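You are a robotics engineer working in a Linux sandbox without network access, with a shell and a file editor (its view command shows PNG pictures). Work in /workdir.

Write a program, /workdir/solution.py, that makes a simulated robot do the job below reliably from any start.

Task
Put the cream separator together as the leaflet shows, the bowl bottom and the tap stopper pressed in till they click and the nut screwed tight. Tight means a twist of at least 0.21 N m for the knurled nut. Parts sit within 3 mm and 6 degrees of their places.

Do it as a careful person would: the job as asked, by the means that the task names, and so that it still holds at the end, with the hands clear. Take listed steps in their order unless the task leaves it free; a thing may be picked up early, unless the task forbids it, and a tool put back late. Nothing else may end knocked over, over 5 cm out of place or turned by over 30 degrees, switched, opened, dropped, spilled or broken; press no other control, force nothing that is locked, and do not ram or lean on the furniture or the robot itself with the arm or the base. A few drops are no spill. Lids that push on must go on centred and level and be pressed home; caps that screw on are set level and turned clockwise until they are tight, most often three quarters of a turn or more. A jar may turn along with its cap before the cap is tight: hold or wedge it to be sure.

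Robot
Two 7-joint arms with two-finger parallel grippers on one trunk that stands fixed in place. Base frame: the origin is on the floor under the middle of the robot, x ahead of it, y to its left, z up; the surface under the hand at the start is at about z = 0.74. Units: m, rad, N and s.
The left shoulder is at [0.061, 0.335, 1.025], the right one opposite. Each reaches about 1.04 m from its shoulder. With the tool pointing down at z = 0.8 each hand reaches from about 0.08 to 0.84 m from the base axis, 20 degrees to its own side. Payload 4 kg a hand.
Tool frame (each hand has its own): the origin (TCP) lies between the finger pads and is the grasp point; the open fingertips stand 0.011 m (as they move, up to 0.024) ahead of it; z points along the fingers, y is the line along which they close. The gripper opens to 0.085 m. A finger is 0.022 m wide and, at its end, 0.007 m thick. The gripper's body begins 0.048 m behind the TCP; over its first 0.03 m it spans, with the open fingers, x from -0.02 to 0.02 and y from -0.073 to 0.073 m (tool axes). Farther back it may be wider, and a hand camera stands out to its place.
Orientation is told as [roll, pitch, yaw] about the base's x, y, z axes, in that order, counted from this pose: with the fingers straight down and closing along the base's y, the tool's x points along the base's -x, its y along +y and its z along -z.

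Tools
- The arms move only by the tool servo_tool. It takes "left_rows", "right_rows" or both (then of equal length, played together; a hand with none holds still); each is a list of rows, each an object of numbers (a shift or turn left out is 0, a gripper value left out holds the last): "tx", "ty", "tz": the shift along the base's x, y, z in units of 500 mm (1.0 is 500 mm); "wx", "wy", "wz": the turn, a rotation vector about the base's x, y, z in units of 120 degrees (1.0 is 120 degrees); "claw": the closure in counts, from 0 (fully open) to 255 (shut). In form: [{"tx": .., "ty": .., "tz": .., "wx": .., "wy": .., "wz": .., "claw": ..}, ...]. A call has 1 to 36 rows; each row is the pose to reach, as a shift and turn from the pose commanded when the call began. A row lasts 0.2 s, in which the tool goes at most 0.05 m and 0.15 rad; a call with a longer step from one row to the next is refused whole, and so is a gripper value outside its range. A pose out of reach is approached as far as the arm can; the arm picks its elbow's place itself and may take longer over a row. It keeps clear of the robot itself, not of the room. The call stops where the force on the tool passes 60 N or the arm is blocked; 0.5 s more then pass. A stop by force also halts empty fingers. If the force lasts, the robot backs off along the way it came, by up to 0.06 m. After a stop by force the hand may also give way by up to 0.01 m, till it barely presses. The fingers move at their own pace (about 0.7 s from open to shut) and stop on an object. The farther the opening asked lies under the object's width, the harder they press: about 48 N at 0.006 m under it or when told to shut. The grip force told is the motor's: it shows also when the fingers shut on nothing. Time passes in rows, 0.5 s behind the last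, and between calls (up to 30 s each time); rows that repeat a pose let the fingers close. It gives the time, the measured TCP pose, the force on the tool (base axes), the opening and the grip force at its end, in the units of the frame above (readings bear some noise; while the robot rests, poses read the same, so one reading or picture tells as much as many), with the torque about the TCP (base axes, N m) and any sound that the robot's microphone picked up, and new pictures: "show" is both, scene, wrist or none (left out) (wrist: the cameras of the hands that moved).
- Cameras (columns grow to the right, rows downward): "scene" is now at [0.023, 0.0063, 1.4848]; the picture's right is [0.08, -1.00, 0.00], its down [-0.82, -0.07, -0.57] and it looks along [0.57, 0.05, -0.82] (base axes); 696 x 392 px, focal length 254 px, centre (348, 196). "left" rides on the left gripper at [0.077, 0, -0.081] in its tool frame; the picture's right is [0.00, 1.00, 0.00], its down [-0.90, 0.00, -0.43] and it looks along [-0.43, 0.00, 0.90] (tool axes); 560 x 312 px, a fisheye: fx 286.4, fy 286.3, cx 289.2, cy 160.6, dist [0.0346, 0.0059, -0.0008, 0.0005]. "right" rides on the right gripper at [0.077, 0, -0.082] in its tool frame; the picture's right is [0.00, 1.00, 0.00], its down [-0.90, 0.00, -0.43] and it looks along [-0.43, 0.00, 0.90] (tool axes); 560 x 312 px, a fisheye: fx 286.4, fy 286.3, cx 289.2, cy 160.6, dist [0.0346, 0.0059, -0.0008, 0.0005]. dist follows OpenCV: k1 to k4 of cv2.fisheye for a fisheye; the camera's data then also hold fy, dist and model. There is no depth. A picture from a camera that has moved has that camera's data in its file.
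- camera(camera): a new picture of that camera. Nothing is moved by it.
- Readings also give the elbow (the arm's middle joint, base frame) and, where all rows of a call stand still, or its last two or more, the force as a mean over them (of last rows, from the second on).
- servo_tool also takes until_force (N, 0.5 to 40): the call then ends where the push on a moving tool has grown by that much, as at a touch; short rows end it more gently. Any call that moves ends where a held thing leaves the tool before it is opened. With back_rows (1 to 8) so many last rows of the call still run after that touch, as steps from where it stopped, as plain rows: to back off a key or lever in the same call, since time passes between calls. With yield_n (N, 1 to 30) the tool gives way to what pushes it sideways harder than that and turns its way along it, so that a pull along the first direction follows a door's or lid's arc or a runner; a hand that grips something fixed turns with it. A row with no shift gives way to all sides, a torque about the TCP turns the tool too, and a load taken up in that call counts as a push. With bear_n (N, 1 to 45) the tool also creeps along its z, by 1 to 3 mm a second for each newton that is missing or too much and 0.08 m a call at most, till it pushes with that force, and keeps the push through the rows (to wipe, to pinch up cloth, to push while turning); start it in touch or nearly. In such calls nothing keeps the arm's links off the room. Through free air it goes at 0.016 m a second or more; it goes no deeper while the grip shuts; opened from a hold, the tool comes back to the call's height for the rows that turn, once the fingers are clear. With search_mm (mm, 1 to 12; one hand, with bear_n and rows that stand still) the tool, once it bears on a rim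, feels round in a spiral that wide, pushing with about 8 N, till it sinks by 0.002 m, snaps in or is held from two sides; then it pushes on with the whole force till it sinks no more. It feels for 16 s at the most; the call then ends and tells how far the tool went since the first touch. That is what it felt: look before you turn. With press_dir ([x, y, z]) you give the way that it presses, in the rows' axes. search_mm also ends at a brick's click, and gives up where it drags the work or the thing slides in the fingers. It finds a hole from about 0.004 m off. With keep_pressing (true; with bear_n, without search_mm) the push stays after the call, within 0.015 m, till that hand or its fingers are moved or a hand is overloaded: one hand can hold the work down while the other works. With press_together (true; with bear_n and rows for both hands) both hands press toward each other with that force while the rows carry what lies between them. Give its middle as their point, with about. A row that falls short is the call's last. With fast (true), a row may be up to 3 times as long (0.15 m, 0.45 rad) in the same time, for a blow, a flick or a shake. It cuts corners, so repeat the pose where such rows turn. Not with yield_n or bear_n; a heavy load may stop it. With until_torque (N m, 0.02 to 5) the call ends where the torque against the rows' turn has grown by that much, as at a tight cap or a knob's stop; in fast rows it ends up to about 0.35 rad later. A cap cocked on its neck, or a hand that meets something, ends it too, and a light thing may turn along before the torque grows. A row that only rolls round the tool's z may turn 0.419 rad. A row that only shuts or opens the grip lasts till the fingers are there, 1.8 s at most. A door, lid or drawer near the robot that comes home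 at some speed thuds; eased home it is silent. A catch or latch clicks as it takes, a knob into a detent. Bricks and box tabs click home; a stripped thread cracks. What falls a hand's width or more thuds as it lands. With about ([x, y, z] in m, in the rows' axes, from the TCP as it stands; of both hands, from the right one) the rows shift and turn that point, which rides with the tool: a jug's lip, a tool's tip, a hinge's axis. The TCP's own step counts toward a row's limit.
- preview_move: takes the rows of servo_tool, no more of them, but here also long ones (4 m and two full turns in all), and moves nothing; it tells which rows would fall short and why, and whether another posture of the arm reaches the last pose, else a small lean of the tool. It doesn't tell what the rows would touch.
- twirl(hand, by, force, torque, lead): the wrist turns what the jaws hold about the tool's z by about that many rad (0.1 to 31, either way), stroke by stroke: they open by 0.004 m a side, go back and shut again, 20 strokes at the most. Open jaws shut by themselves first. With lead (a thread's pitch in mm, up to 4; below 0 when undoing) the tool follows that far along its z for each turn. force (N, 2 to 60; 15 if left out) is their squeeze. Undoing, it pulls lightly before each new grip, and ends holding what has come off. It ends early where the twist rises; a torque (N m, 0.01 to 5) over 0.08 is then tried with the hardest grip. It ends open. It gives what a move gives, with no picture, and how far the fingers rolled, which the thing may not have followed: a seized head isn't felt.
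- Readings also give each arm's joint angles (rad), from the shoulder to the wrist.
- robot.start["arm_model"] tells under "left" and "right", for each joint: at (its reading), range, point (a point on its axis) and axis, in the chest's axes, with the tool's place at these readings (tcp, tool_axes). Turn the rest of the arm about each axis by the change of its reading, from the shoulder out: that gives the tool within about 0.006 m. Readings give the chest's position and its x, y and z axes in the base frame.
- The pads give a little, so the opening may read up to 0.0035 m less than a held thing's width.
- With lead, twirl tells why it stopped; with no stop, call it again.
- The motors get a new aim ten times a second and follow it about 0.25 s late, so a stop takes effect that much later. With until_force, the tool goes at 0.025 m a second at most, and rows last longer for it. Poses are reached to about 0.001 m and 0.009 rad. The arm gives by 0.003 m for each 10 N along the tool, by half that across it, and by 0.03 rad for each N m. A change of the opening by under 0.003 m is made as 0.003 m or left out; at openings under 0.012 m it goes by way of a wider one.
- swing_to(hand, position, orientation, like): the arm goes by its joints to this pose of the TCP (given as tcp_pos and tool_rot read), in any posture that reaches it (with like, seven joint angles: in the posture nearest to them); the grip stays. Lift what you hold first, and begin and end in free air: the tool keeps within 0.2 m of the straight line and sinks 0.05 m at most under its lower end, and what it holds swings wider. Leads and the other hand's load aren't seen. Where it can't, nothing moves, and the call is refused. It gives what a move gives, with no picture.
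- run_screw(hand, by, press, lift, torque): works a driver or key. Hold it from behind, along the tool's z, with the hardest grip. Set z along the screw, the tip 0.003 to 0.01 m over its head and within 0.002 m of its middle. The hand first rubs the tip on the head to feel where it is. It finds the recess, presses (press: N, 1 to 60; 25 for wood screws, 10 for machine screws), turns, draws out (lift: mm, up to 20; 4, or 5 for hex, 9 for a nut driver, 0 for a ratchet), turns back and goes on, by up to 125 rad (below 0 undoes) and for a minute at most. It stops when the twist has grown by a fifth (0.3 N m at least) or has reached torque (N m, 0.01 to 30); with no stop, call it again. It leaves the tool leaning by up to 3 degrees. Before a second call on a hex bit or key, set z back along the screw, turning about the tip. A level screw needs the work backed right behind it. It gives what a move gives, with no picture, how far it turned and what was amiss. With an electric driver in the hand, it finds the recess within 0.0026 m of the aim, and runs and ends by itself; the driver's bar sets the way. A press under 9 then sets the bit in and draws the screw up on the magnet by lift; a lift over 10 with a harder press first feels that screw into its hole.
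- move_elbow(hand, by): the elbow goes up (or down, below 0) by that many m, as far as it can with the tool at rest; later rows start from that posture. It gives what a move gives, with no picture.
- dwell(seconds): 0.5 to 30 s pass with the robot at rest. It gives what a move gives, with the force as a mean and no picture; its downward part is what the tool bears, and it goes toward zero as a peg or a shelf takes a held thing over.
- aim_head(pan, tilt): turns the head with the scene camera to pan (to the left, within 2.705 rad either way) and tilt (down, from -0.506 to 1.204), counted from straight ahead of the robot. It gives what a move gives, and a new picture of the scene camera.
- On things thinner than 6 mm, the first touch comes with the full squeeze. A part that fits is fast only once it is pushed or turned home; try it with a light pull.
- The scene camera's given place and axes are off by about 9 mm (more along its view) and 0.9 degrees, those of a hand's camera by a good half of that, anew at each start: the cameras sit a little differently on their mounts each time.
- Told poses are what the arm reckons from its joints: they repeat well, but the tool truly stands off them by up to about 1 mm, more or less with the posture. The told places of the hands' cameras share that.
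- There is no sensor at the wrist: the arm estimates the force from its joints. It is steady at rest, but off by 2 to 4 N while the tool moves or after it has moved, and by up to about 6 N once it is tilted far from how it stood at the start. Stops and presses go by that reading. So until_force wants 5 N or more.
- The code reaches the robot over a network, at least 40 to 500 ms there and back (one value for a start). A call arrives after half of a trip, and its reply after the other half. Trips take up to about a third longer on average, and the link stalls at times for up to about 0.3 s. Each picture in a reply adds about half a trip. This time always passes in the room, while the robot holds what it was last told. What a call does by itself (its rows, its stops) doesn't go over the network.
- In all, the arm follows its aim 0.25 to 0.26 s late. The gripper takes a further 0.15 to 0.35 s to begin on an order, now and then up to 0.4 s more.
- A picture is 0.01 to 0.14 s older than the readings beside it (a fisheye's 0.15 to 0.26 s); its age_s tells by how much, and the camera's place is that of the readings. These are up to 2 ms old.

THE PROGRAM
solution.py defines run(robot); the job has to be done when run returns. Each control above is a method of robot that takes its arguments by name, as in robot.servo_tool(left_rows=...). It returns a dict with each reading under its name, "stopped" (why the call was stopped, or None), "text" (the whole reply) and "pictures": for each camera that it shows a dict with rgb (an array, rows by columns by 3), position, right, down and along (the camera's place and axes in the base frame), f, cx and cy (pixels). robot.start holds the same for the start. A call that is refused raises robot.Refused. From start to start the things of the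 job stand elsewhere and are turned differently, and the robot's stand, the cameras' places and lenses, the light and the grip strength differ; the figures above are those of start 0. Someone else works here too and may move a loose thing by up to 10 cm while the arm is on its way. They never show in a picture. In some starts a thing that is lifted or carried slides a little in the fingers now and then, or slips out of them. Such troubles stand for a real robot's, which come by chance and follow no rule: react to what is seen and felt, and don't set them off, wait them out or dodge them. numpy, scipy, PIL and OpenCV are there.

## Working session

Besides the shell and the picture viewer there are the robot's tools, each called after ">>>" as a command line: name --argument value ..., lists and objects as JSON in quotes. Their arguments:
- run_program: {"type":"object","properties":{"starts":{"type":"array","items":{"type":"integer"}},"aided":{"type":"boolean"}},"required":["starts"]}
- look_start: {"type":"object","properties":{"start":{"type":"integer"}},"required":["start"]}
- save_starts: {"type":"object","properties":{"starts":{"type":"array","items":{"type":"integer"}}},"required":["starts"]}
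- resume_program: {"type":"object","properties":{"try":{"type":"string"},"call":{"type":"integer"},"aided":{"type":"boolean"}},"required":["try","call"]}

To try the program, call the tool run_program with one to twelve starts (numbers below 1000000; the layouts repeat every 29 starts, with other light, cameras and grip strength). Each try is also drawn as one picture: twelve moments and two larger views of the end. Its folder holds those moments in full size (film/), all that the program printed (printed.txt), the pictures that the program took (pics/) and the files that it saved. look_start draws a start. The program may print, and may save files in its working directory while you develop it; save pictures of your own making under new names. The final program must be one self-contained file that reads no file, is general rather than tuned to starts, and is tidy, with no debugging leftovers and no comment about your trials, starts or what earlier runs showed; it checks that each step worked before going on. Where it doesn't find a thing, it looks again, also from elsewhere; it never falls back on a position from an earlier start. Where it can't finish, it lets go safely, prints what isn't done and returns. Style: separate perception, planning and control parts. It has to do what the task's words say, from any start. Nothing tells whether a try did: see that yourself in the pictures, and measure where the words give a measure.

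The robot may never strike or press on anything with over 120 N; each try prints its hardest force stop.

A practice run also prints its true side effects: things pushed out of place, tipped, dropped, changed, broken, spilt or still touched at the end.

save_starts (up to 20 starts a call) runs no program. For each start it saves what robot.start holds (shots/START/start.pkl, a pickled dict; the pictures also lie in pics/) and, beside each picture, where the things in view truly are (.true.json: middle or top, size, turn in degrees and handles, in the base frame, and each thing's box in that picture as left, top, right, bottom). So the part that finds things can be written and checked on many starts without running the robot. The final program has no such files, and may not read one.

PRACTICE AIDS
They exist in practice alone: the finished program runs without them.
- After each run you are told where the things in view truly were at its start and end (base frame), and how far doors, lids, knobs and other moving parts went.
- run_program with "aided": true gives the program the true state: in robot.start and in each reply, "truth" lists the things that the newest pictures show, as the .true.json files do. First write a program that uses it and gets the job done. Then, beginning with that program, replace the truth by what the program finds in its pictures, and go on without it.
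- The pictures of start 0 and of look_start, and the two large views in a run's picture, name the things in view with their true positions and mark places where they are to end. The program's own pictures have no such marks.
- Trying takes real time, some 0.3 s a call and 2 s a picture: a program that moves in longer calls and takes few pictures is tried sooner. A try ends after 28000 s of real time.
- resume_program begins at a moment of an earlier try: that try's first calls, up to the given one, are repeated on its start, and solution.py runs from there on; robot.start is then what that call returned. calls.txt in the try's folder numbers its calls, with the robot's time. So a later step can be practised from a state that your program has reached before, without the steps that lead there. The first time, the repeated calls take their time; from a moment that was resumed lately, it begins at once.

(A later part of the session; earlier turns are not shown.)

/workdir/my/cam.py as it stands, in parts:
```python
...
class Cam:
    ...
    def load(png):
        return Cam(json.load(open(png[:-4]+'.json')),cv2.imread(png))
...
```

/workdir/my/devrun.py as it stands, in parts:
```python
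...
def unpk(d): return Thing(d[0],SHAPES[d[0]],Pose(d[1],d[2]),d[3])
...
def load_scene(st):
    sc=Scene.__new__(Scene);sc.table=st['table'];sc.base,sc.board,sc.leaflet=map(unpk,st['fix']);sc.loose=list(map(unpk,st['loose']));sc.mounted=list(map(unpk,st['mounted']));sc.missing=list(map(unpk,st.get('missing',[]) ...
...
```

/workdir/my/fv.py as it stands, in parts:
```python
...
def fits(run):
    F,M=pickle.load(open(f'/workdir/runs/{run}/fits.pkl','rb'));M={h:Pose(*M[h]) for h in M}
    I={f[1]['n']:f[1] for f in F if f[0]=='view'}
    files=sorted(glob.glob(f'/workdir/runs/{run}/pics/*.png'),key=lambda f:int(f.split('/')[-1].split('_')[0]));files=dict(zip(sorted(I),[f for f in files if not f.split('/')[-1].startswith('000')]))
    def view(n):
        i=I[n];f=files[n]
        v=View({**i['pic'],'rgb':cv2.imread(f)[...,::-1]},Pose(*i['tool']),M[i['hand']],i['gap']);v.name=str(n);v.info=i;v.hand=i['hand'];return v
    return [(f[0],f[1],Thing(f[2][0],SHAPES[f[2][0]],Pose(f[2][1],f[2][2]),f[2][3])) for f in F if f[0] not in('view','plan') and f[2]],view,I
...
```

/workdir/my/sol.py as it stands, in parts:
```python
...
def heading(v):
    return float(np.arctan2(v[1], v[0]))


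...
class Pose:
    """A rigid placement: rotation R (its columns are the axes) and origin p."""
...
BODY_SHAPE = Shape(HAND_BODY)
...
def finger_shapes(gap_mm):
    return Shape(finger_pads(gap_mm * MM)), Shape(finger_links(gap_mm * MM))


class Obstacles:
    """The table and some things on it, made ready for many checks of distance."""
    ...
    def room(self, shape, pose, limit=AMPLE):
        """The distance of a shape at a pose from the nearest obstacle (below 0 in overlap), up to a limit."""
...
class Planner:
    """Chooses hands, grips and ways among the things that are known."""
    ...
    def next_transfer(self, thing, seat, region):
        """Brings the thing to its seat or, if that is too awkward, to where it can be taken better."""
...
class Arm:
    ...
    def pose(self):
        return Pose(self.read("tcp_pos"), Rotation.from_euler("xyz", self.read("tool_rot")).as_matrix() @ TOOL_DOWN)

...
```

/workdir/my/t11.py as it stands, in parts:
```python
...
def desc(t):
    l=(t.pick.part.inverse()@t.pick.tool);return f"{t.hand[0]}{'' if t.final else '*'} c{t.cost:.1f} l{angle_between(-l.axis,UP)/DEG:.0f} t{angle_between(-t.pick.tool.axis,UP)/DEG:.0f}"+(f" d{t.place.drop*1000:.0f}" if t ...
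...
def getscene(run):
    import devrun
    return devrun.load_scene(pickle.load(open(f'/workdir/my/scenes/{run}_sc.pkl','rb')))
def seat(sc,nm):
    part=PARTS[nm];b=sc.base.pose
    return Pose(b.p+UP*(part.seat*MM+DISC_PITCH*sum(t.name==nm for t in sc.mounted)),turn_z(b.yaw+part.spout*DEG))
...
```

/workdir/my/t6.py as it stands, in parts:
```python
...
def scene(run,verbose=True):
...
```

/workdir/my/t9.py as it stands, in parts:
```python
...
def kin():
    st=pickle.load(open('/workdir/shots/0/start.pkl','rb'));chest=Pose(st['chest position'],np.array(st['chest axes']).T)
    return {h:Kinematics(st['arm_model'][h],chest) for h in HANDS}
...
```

View /workdir/my/a.png

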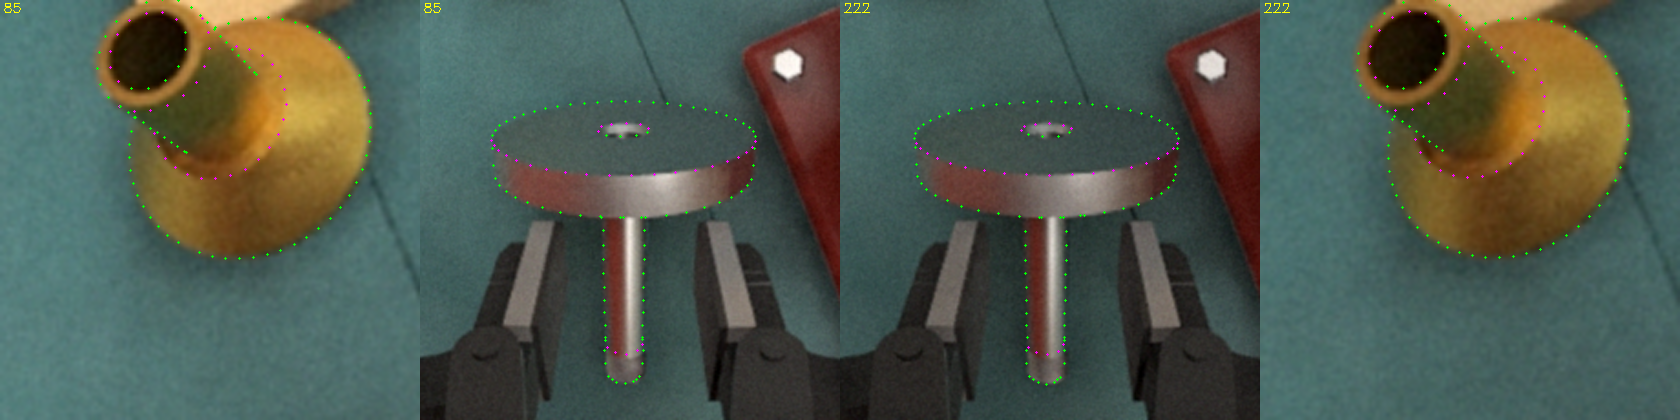

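```bash
cd /workdir; export OMP_NUM_THREADS=1 OPENBLAS_NUM_THREADS=1; grep -n "^8[0-4] " runs/019_start16/log.txt | cut -c1-420; python - <<'E'
import sys;sys.path.insert(0,'my')
from t11 import *
import devrun
F,M=pickle.load(open('runs/019_start16/fits.pkl','rb'));st=pickle.load(open('runs/019_start16/state00.pkl','rb'));sc=devrun.load_scene(st)
f=[f for f in F if f[0]=='plan'][0];T=[devrun.unpk(d) for d in f[3]];th=[t for t in T if t.name==f[2][0]][0]
K=kin();P=Planner(K,T,[]);t=P.next_transfer(th,seat(sc,'bowl bottom'),sc.table);print(desc(t),t.pick.tool.p,t.pick.tool.R,t.pick.way,th.pose.p,th.pose.axis)
tool=Pose([.4695,-.003,.829],t.pick.tool.R)
for nm,s in zip(('pads','links','body'),(*finger_shapes(32),BODY_SHAPE)):
    for o in T:
        r=Obstacles([o]).room(s,tool,0.03)
        if r<0.03: print(nm,o.name,r*1000)
a=Pose([.4682,.0763,.8755],tool.R)
E
```

```text
76:80 t171 w350 servo_tool right {'right_rows': 2} p[ 469.3 -499.4 1140. ] F[ 0.5 -1.3 -1.1] g85.3  
77:81 t173 w351 swing_to right {} p[ 469.6 -499.3 1139.4] F[ 1.7  0.6 -1.1] g85.3  
78:82 t176 w353 servo_tool left {'left_rows': 13} p[468.2  76.3 875.5] F[-1.5 -2.8 -2.3] g32.0  
79:83 t181 w356 servo_tool left {'left_rows': 3, 'until_force': 16.0} p[469.5  -3.  829.2] F[-1.7 -2.5 -1.1] g32.0 STOP stopped in row 3 (left hand): the force on the tool changed by as much as was asked; the c 
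80:84 t183 w357 servo_tool left {'left_rows': 3} p[469.8  -2.9 874. ] F[-1.3 -1.  -0.7] g32.0  
l c2.3 l66 t45 [ 0.467 -0.02   0.771] [[ 0.182  0.966  0.183]
 [ 0.682 -0.258  0.684]
 [ 0.708  0.    -0.706]] [0. 0. 1.] [0.479 0.027 0.777] [-0.241 -0.902 -0.36 ]
pads bowl bottom 0.17176565263929064
links bowl bottom 7.930959002126705
```

```bash
cd /workdir; export OMP_NUM_THREADS=1 OPENBLAS_NUM_THREADS=1; ls shots | tr '\n' ' '; ls shots/3 shots/3/pics; python - <<'E'
import sys;sys.path.insert(0,'my')
from t11 import *
import json
K=kin();k=K['left'];print(k.upper,k.fore,k.hand,k.shoulder)
d=json.load(open(glob.glob('shots/3/pics/*scene.true.json')[0]));print(str(d)[:600])
for f in sorted(glob.glob('runs/01[6-9]*/state00.pkl')):
    st=pickle.load(open(f,'rb'));p=st['fix'][0][1];print(f.split('/')[1],p[:2],round(heading(st['fix'][0][2][:,0])/DEG),min(np.linalg.norm(p[:2]-x.shoulder[:2]) for x in K.values()).round(3))
E
cat my/b29.py | head -30
```

```text
0 1 10 11 12 13 14 15 16 17 18 19 2 20 21 22 23 24 25 26 27 28 3 4 5 6 7 8 9 shots/3:
pics
start.pkl

shots/3/pics:
000_left.json
000_left.png
000_left.true.json
000_right.json
000_right.png
000_right.true.json
000_scene.json
000_scene.png
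000_scene.true.json
0.42079836026296497 0.3143622909955963 0.30950059773771044 [0.06  0.33  1.025]
{'time_s': 0.0, 'things': [{'name': 'rubber ring', 'centre': [0.671, -0.385, 0.762], 'size': [0.072, 0.072, 0.005], 'yaw': -90.0, 'tilt': 0, 'foot_top_z': [0.76, 0.765], 'box': [457, 195, 478, 211]}, {'name': 'milk distributor', 'centre': [0.889, -0.034, 0.765], 'size': [0.054, 0.054, 0.05], 'yaw': 171.0, 'tilt': 0, 'foot_top_z': [0.74, 0.79], 'box': [369, 151, 381, 165]}, {'name': 'cone disc', 'centre': [0.495, -0.205, 0.77], 'size': [0.056, 0.056, 0.016], 'yaw': -90.0, 'tilt': 0, 'foot_top_z': [0.761, 0.778], 'box': [414, 232, 432, 247]}, {'name': 'cone disc', 'centre': [0.495, -0.295, 0.77]
017_start1 [ 0.675 -0.05 ] -90 0.676
017_start2 [0.525 0.1  ] -90 0.518
017_start4 [ 0.624 -0.   ] -90 0.653
017_start5 [ 0.525 -0.05 ] -90 0.543
017_start7 [ 0.575 -0.   ] -90 0.612
017_start8 [0.525 0.049] -90 0.543
018_start1 [ 0.675 -0.05 ] -90 0.676
018_start12 [0.675 0.05 ] -90 0.675
018_start14 [0.675 0.051] -90 0.675
018_start2 [0.525 0.1  ] -90 0.518
019_start13 [ 0.575 -0.1  ] -90 0.564
019_start15 [ 0.625 -0.   ] -90 0.654
019_start16 [0.575 0.1  ] -90 0.564
019_start17 [ 0.575 -0.05 ] -90 0.586
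019_start18 [0.625 0.049] -90 0.631
019_start19 [0.575 0.05 ] -90 0.586
019_start20 [0.575 0.05 ] -90 0.586
019_start21 [ 0.625 -0.05 ] -90 0.63
from dv import *
def base_of(s):
    st=pickle.load(open(f'/workdir/shots/{s}/start.pkl','rb'));p=st['pictures']['scene']
    X,Y=np.mgrid[0.4:0.9:0.002,-0.35:0.35:0.002];P=np.dstack([X,Y,0*X+0.83])-p['position']
    z=P@p['along'];u=(P@p['right'])/z*p['f']+p['cx'];v=(P@p['down'])/z*p['f']+p['cy']
    im=cv2.remap(p['rgb'].astype(np.float32),u.astype(np.float32),v.astype(np.float32),1)
    red=((im[...,0]>1.5*im[...,1])&(im[...,0]>1.5*im[...,2])&(im[...,1]<1.3*im[...,2]+10)).astype(np.float32)
    y,x=np.mgrid[-50:51,-50:51];rr=np.hypot(x,y)*0.002;k=(rr<0.061)*1.0-((rr>0.07)&(rr<0.095))*0.8
    sc=cv2.filter2D(red,-1,k.astype(np.float32));i=sc.argmax();return X.flat[i],Y.flat[i],sc.max()
if __name__=='__main__':
    print(' | '.join('%d: %.3f %.3f %d'%(s,*base_of(s)) for s in range(29)))
```

```bash
cd /workdir; export OMP_NUM_THREADS=1 OPENBLAS_NUM_THREADS=1; python my/b29.py; python - <<'E'
import pickle,numpy as np
for s in (0,3,9,24): 
    st=pickle.load(open(f'/workdir/shots/{s}/start.pkl','rb'));print(st['chest position'],st['arm_model']['left']['range'] )
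E
python my/lg.py 018_start14 0 2000 | grep -n -A16 "plan knurled" | cut -c1-220; python my/lg.py 019_start21 380 430 | cut -c1-250
```

```text
0: 0.576 0.000 2261 | 1: 0.666 -0.044 2322 | 2: 0.556 0.108 2257 | 3: 0.658 0.016 2337 | 4: 0.604 0.016 2308 | 5: 0.534 -0.066 2206 | 6: 0.582 -0.034 2246 | 7: 0.574 0.014 2304 | 8: 0.538 0.042 2292 | 9: 0.584 0.032 2288 | 10: 0.516 -0.052 1774 | 11: 0.558 0.056 2283 | 12: 0.676 0.038 2332 | 13: 0.596 -0.104 2073 | 14: 0.704 0.046 2297 | 15: 0.634 -0.002 2261 | 16: 0.572 0.098 2298 | 17: 0.566 -0.058 2273 | 18: 0.644 0.052 2330 | 19: 0.568 0.058 2310 | 20: 0.586 0.046 2281 | 21: 0.640 -0.034 2228 | 22: 0.538 0.056 2283 | 23: 0.620 0.068 2302 | 24: 0.682 0.106 2247 | 25: 0.630 0.096 2340 | 26: 0.636 0.010 2232 | 27: 0.546 0.050 2317 | 28: 0.570 0.036 2307
[0.0001, -0.0001, 1.0247] [[-3.05433, 3.05433], [-2.19911, 2.19911], [-3.05433, 3.05433], [0.03491, 2.53073], [-3.05433, 3.05433], [-2.04204, 2.04204], [-3.05433, 3.05433]]
[-0.0002, -0.0001, 1.0249] [[-3.05433, 3.05433], [-2.19911, 2.19911], [-3.05433, 3.05433], [0.03491, 2.53073], [-3.05433, 3.05433], [-2.04204, 2.04204], [-3.05433, 3.05433]]
[-0.0001, -0.0001, 1.0248] [[-3.05433, 3.05433], [-2.19911, 2.19911], [-3.05433, 3.05433], [0.03491, 2.53073], [-3.05433, 3.05433], [-2.04204, 2.04204], [-3.05433, 3.05433]]
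[0.0, -0.0, 1.0248] [[-3.05433, 3.05433], [-2.19911, 2.19911], [-3.05433, 3.05433], [0.03491, 2.53073], [-3.05433, 3.05433], [-2.04204, 2.04204], [-3.05433, 3.05433]]
331:  plan knurled nut left finalTrue c2.2 lean-0 tilt0/0 drop0 h6.5 1s
332-419 t854 l4 p[684.3 167.7 864.7] F[3.1 0.6 2.2] g46.4
333-420 t858 l7 {until_force: 16.0} p[704.1 166.9 809.8] F[3.2 0.1 1.5] g46.4
334-  rest skim milk spout True s0.78 p[842.3 218.7 739.8] d[0.4 -0.6 -0.3] t0.4
335-  rest knurled nut True s0.80 p[704.3 166.8 740. ] d[-0. -0.1 -0. ] t0.0
336-423 t863 l4 {until_force: 10.0} p[704.2 166.9 764.8] F[1.8 -0.2 1.5] g46.4
337-424 t865 l1 p[704.2 166.8 764.8] F[1.9 -0.3 1.5] g31.7
338-425 t866 l3 p[704.4 166.3 810.7] F[1.6 1.6 0.5] g31.7
339-  held knurled nut s0.85 d[0.2 0. 0. ] r[-0.2 0.2 0. ]
340-428 t874 l22 p[674.7 50.9 957.3] F[0.9 0.3 0.6] g31.7
341-  held knurled nut s0.83 d[0.1 0. 0. ] r[-0.2 0.2 0. ]
342-431 t877 l1 p[674.6 51. 957.3] F[0.9 0.1 0.3] g31.7
343-432 t880 l5 {until_force: 8.0} p[675.2 50.4 942.4] F[3.4 -1.2 0.5] g31.7 STOP r5 force c
344-##  knurled nut: rests 9.0 mm over its place
345-433 t881 l3 {bear_n: 8.0} p[675.3 50.4 942.4] F[1.4 -0.5 7.2] g31.7
346-434 t947 twirl left {by: 25, force: 20, torque: 0.35, lead: 1.2} p[675.5 49.9 939.8] F[2.2 0.1 0.8] g47.7 fingers rolled: 16.057 strokes: 6
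347-##  twirled: 6.4 False
382 t722 r6 p[583.3 -49.5 1057.2] F[0.2 -1.6 -0.1] g85.3
  rest knurled nut True s0.71 p[624.2 -49.2 910.4] d[-0.5 0.4 1.9] t1.8
  plan knurled nut right finalTrue c1.2 lean0 tilt2/0 drop0 h6.5 0s
385 t724 r3 p[624.5 -50.2 980.9] F[0.5 -2.9 1.2] g46.3
  rest knurled nut True s0.75 p[624.8 -49.4 911.8] d[0.5 -0.2 1.4] t0.7
388 t728 r4 {until_force: 10.0} p[624.3 -49.6 936.2] F[1. -0.8 0.5] g46.3
389 t730 r1 p[624.2 -50. 936.6] F[0.8 -0.9 0. ] g31.7
390 t731 r3 p[623.2 -49.6 938.8] F[0.5 -1.8 -0.1] g30.7 STOP r3 the arm was blocked; the commanded pose is now the measured stops so far: 1
391 t732 r2 p[623.3 -49.6 938.8] F[0.6 -1.6 -0.1] g30.7 stops so far: 1
  held knurled nut s0.79 d[1.9 0.3 0.4] r[-0.2 3.3 -0. ] SLID
## Step 12: the knurled nut is not fast.
393 t734 r5 p[623.7 -50.4 939.3] F[6.8  4.4 -17.1] g30.7 stops so far: 1
394 t735 r2 p[623.7 -50.4 939.3] F[6.8  4.2 -16.7] g30.7 stops so far: 1
395 t737 r3 p[622.4 -51.2 943.3] F[3.3 -0.9 0. ] g30.7 STOP r3 the arm was blocked; the commanded pose is now the measured stops so far: 2
## Step 12: the arm was stopped on its way.
396 t739 r17 p[606.8 58.9 968. ] F[0.7 -1.9 0.7] g24.7 STOP r6 the held thing left the tool; the commanded pose is now the stops so far: 2
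397 t740 r2 p[606.5 59.3 968.3] F[0.8 -0.9 0.5] g24.7 stops so far: 2
## Step 12: the knurled nut slipped out of the fingers.
398 t742 r3 p[576.9  7.5 1056.2] F[0.1 -0.3 0.5] g85.3 stops so far: 2
399 t743 r2 p[577.   7.5 1056.2] F[0.2 -0.4 0.5] g85.3 stops so far: 2
401 t745 r5 p[473.3 -14.5 1017. ] F[1. 0.7 2.5] g85.3 stops so far: 2
402 t746 r2 p[473.9 -14.7 1017.2] F[2.4 -0.5 1.2] g85.3 stops so far: 2
404 t748 r9 p[609.5 -92.1 1017.3] F[1.4 0.1 -0.8] g85.3 stops so far: 2
405 t749 r2 p[609.5 -93.1 1017.6] F[0.9 0. 0.1] g85.3 stops so far: 2
  rest skim milk spout True s0.87 p[825.3 86.5 740. ] d[0.1 1.4 -0.1] t0.0
  rest cream spout True s0.88 p[485.2 -8.3 740. ] d[0.2 0.2 -0.1] t0.0
  rest milk float True s0.64 p[720. -69. 740.] d[-0.2 0.5 0. ] t0.0
  search knurled nut OpenGround 0s None
  search knurled nut OpenGround 0s None
  search knurled nut Ledges 2s s0.65 c[624.7 -49.4 919.1] t1
407 t756 r13 p[584.1 -49.3 1061.4] F[-0.1 -0.7 -0.3] g85.3 stops so far: 2
408 t756 r2 p[584.1 -49.3 1061.3] F[-0.5 -0.8 -0.2] g85.3 stops so far: 2
410 t760 r13 p[625.  -60.7 1066.4] F[0.1 1. 0.6] g85.3 stops so far: 2
411 t761 r2 p[624.8 -60.5 1066.7] F[0.1 1. 0.5] g85.3 stops so far: 2
  found knurled nut True s0.76 c[624.5 -49.3 918.3] t5
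413 t764 r9 p[589.4 -28.7 1059.9] F[2.3 -1.  0. ] g85.3 stops so far: 2
414 t765 r2 p[589.7 -28.9 1059.9] F[2.5 -0.6 -0.3] g85.3 stops so far: 2
416 t770 r19 p[609.2 -39.2 1064. ] F[-1. -0.5 0.5] g85.3 stops so far: 2
417 t772 r6 p[615.6 -43.8 1065.6] F[0.6 0. -0.1] g85.3 stops so far: 2
418 t773 r2 p[615.7 -43.7 1065.7] F[0.8 -0.5 0.2] g85.3 stops so far: 2
  rest knurled nut False s0.76 p[624.1 -49. 911.9] d[0. 0. 0.] t4.8
## Step 12: the knurled nut is not where it was.
420 t777 r19 p[563.8 -49.9 1006.8] F[2.9 -1.4 0.4] g85.3 stops so far: 2
421 t778 r2 p[558.5 -50.1 999.8] F[2. 0.7 1.4] g85.3 stops so far: 2
422 t779 r2 p[558.6 -49.9 1000.1] F[2.1 1. 1.7] g85.3 stops so far: 2
424 t783 r13 p[625.5 -53.7 1022.9] F[0.9 0.2 1.2] g85.3 stops so far: 2
425 t784 r2 p[625.1 -53.7 1022.9] F[1.1 1.2 0.7] g85.3 stops so far: 2
  found knurled nut True s0.74 c[625.1 -49.3 918. ] t1
427 t787 r9 p[590.  -29.1 1060.1] F[1.3 -2.  0.3] g85.3 stops so far: 2
428 t788 r2 p[590.2 -29.3 1060.2] F[0.8 -2.  0.3] g85.3 stops so far: 2
  rest knurled nut True s0.73 p[625.1 -49.4 911.3] d[-0. -0.2 -0.2] t1.2
  plan knurled nut right finalTrue c1.1 lean-0 tilt1/0 drop0 h6.5 0s
430 t790 r3 p[624.9 -50.9 981.2] F[1.2 -1.2 -0.3] g46.3 stops so far: 2
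```

```bash
cd /workdir; export OMP_NUM_THREADS=1 OPENBLAS_NUM_THREADS=1; cp -r src my/src_v2; grep -h "twirl" runs/019_start21/log.txt | cut -c1-330 | head -12; python - <<'E'
import sys;sys.path.insert(0,'my')
from t11 import *
print(getscene('009_start3').base.pose.p)
E
python my/lg.py 019_start19 0 2000 | grep -B8 -A3 "no grip" | head -50 | cut -c1-200
```

```text
372 t663 w1028 twirl right {'by': 25, 'force': 20, 'torque': 0.35, 'lead': 1.2} p[621.8 -51.  942.7] F[ 1.6 -0.4  0.8] g47.3  fingers rolled: 15.708 strokes: 6
##   twirled: 8.6 False
373 t708 w1148 twirl right {'by': 25, 'force': 20, 'torque': 0.35, 'lead': 1.2} p[615.4 -56.1 949.6] F[1.9 0.3 2.9] g0.0 STOP the grip shut on nothing fingers rolled: 5.149 strokes: 3 stopped: the grip shut on nothing
##   twirled: 15.2 False
374 t710 w1165 twirl right {'by': 25, 'force': 20, 'torque': 0.35, 'lead': 1.2} p[615.4 -56.1 949.6] F[1.8 0.4 2.8] g0.0 STOP the jaws are shut, and hold nothing fingers rolled: 0.0 strokes: 0 stopped: the jaws are shut, and hold nothing
##   twirled: 15.2 False
375 t712 w1179 twirl right {'by': 25, 'force': 20, 'torque': 0.35, 'lead': 1.2} p[615.4 -56.1 949.6] F[1.8 0.4 2.8] g0.0 STOP the jaws are shut, and hold nothing fingers rolled: 0.0 strokes: 0 stopped: the jaws are shut, and hold nothing
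##   twirled: 15.2 False
376 t714 w1195 twirl right {'by': 25, 'force': 20, 'torque': 0.35, 'lead': 1.2} p[615.4 -56.1 949.6] F[1.8 0.3 2.9] g0.0 STOP the jaws are shut, and hold nothing fingers rolled: 0.0 strokes: 0 stopped: the jaws are shut, and hold nothing
##   twirled: 15.2 False
377 t716 w1210 twirl right {'by': 25, 'force': 20, 'torque': 0.35, 'lead': 1.2} p[615.4 -56.1 949.6] F[1.9 0.3 2.8] g0.0 STOP the jaws are shut, and hold nothing fingers rolled: 0.0 strokes: 0 stopped: the jaws are shut, and hold nothing
##   twirled: 15.2 False
[0.674 0.001 0.74 ]
== step 17 after call 542
543 t1120 l12 p[469.5 501.5 1139.7] F[-0.6 -1.2 3.9] g85.1
544 t1124 swing_to left p[469.8 500.1 1139.9] F[0.2 -1.7 1.3] g85.1
545 t1127 r14 p[684.1 -68.2 911.1] F[0.3 -0.3 3.1] g85.1
548 t1135 r25 p[658.6 -100.7 1031. ] F[0.2 0.3 2.4] g85.1
549 t1136 r6 p[655.5 -104.5 984.1] F[0. -0.6 2.9] g85.1
  rest tap stopper True s0.80 p[721.5 -17.5 745.9] d[1.1 -0.1 -1.5] t86.0
  noplan tap stopper 21s
## Step 18: no grip on the tap stopper has room.
552 t1165 r22 p[681.8 -71.5 1031.6] F[0.8 0.6 2.5] g85.1
553 t1167 r10 p[684.8 -67.7 910.9] F[1.7 -0.3 2.6] g85.1
556 t1173 r19 p[642.9 -129.4 884.8] F[-0.3 1.7 3.3] g85.1
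  rest tap stopper True s0.79 p[721.7 -17.1 745.5] d[0.3 0.4 -0.5] t85.9
  noplan tap stopper 23s
## Step 18: no grip on the tap stopper has room.
560 t1204 r19 p[680.8 -73.8 907.5] F[1.3 -0.9 3.5] g85.1
564 t1211 r19 p[686.4 -100.8 967.1] F[1.4 0.3 2.4] g85.1
565 t1213 r6 p[685.1 -110.9 984.6] F[1.4 -0.6 3.2] g85.1
  rest tap stopper True s0.81 p[721.2 -17.2 745. ] d[-0.5 -0. -0.5] t86.1
  noplan tap stopper 23s
## Step 18: no grip on the tap stopper has room.
568 t1242 r19 p[686.2 -77.8 927.5] F[1.1 -0.9 3.1] g85.1
569 t1244 r6 p[685.2 -67.6 910.3] F[2.1 0.3 2.4] g85.1
572 t1252 r31 p[568.9 -121.  950. ] F[-0.2 2.4 4.3] g85.1
  rest tap stopper True s0.79 p[722. -17. 745.3] d[0.7 0.2 0.3] t85.8
  noplan tap stopper 24s
## Step 18: no grip on the tap stopper has room.
575 t1286 r32 p[685.5 -67.1 910.8] F[2.3 0.6 3.1] g85.1
578 t1288 r1 p[685.5 -67.1 910.7] F[1.5 0.1 1.8] g85.1
  rest tap stopper True s0.71 p[721.6 -17.2 745.2] d[-0.3 -0.3 -0.1] t85.4
```

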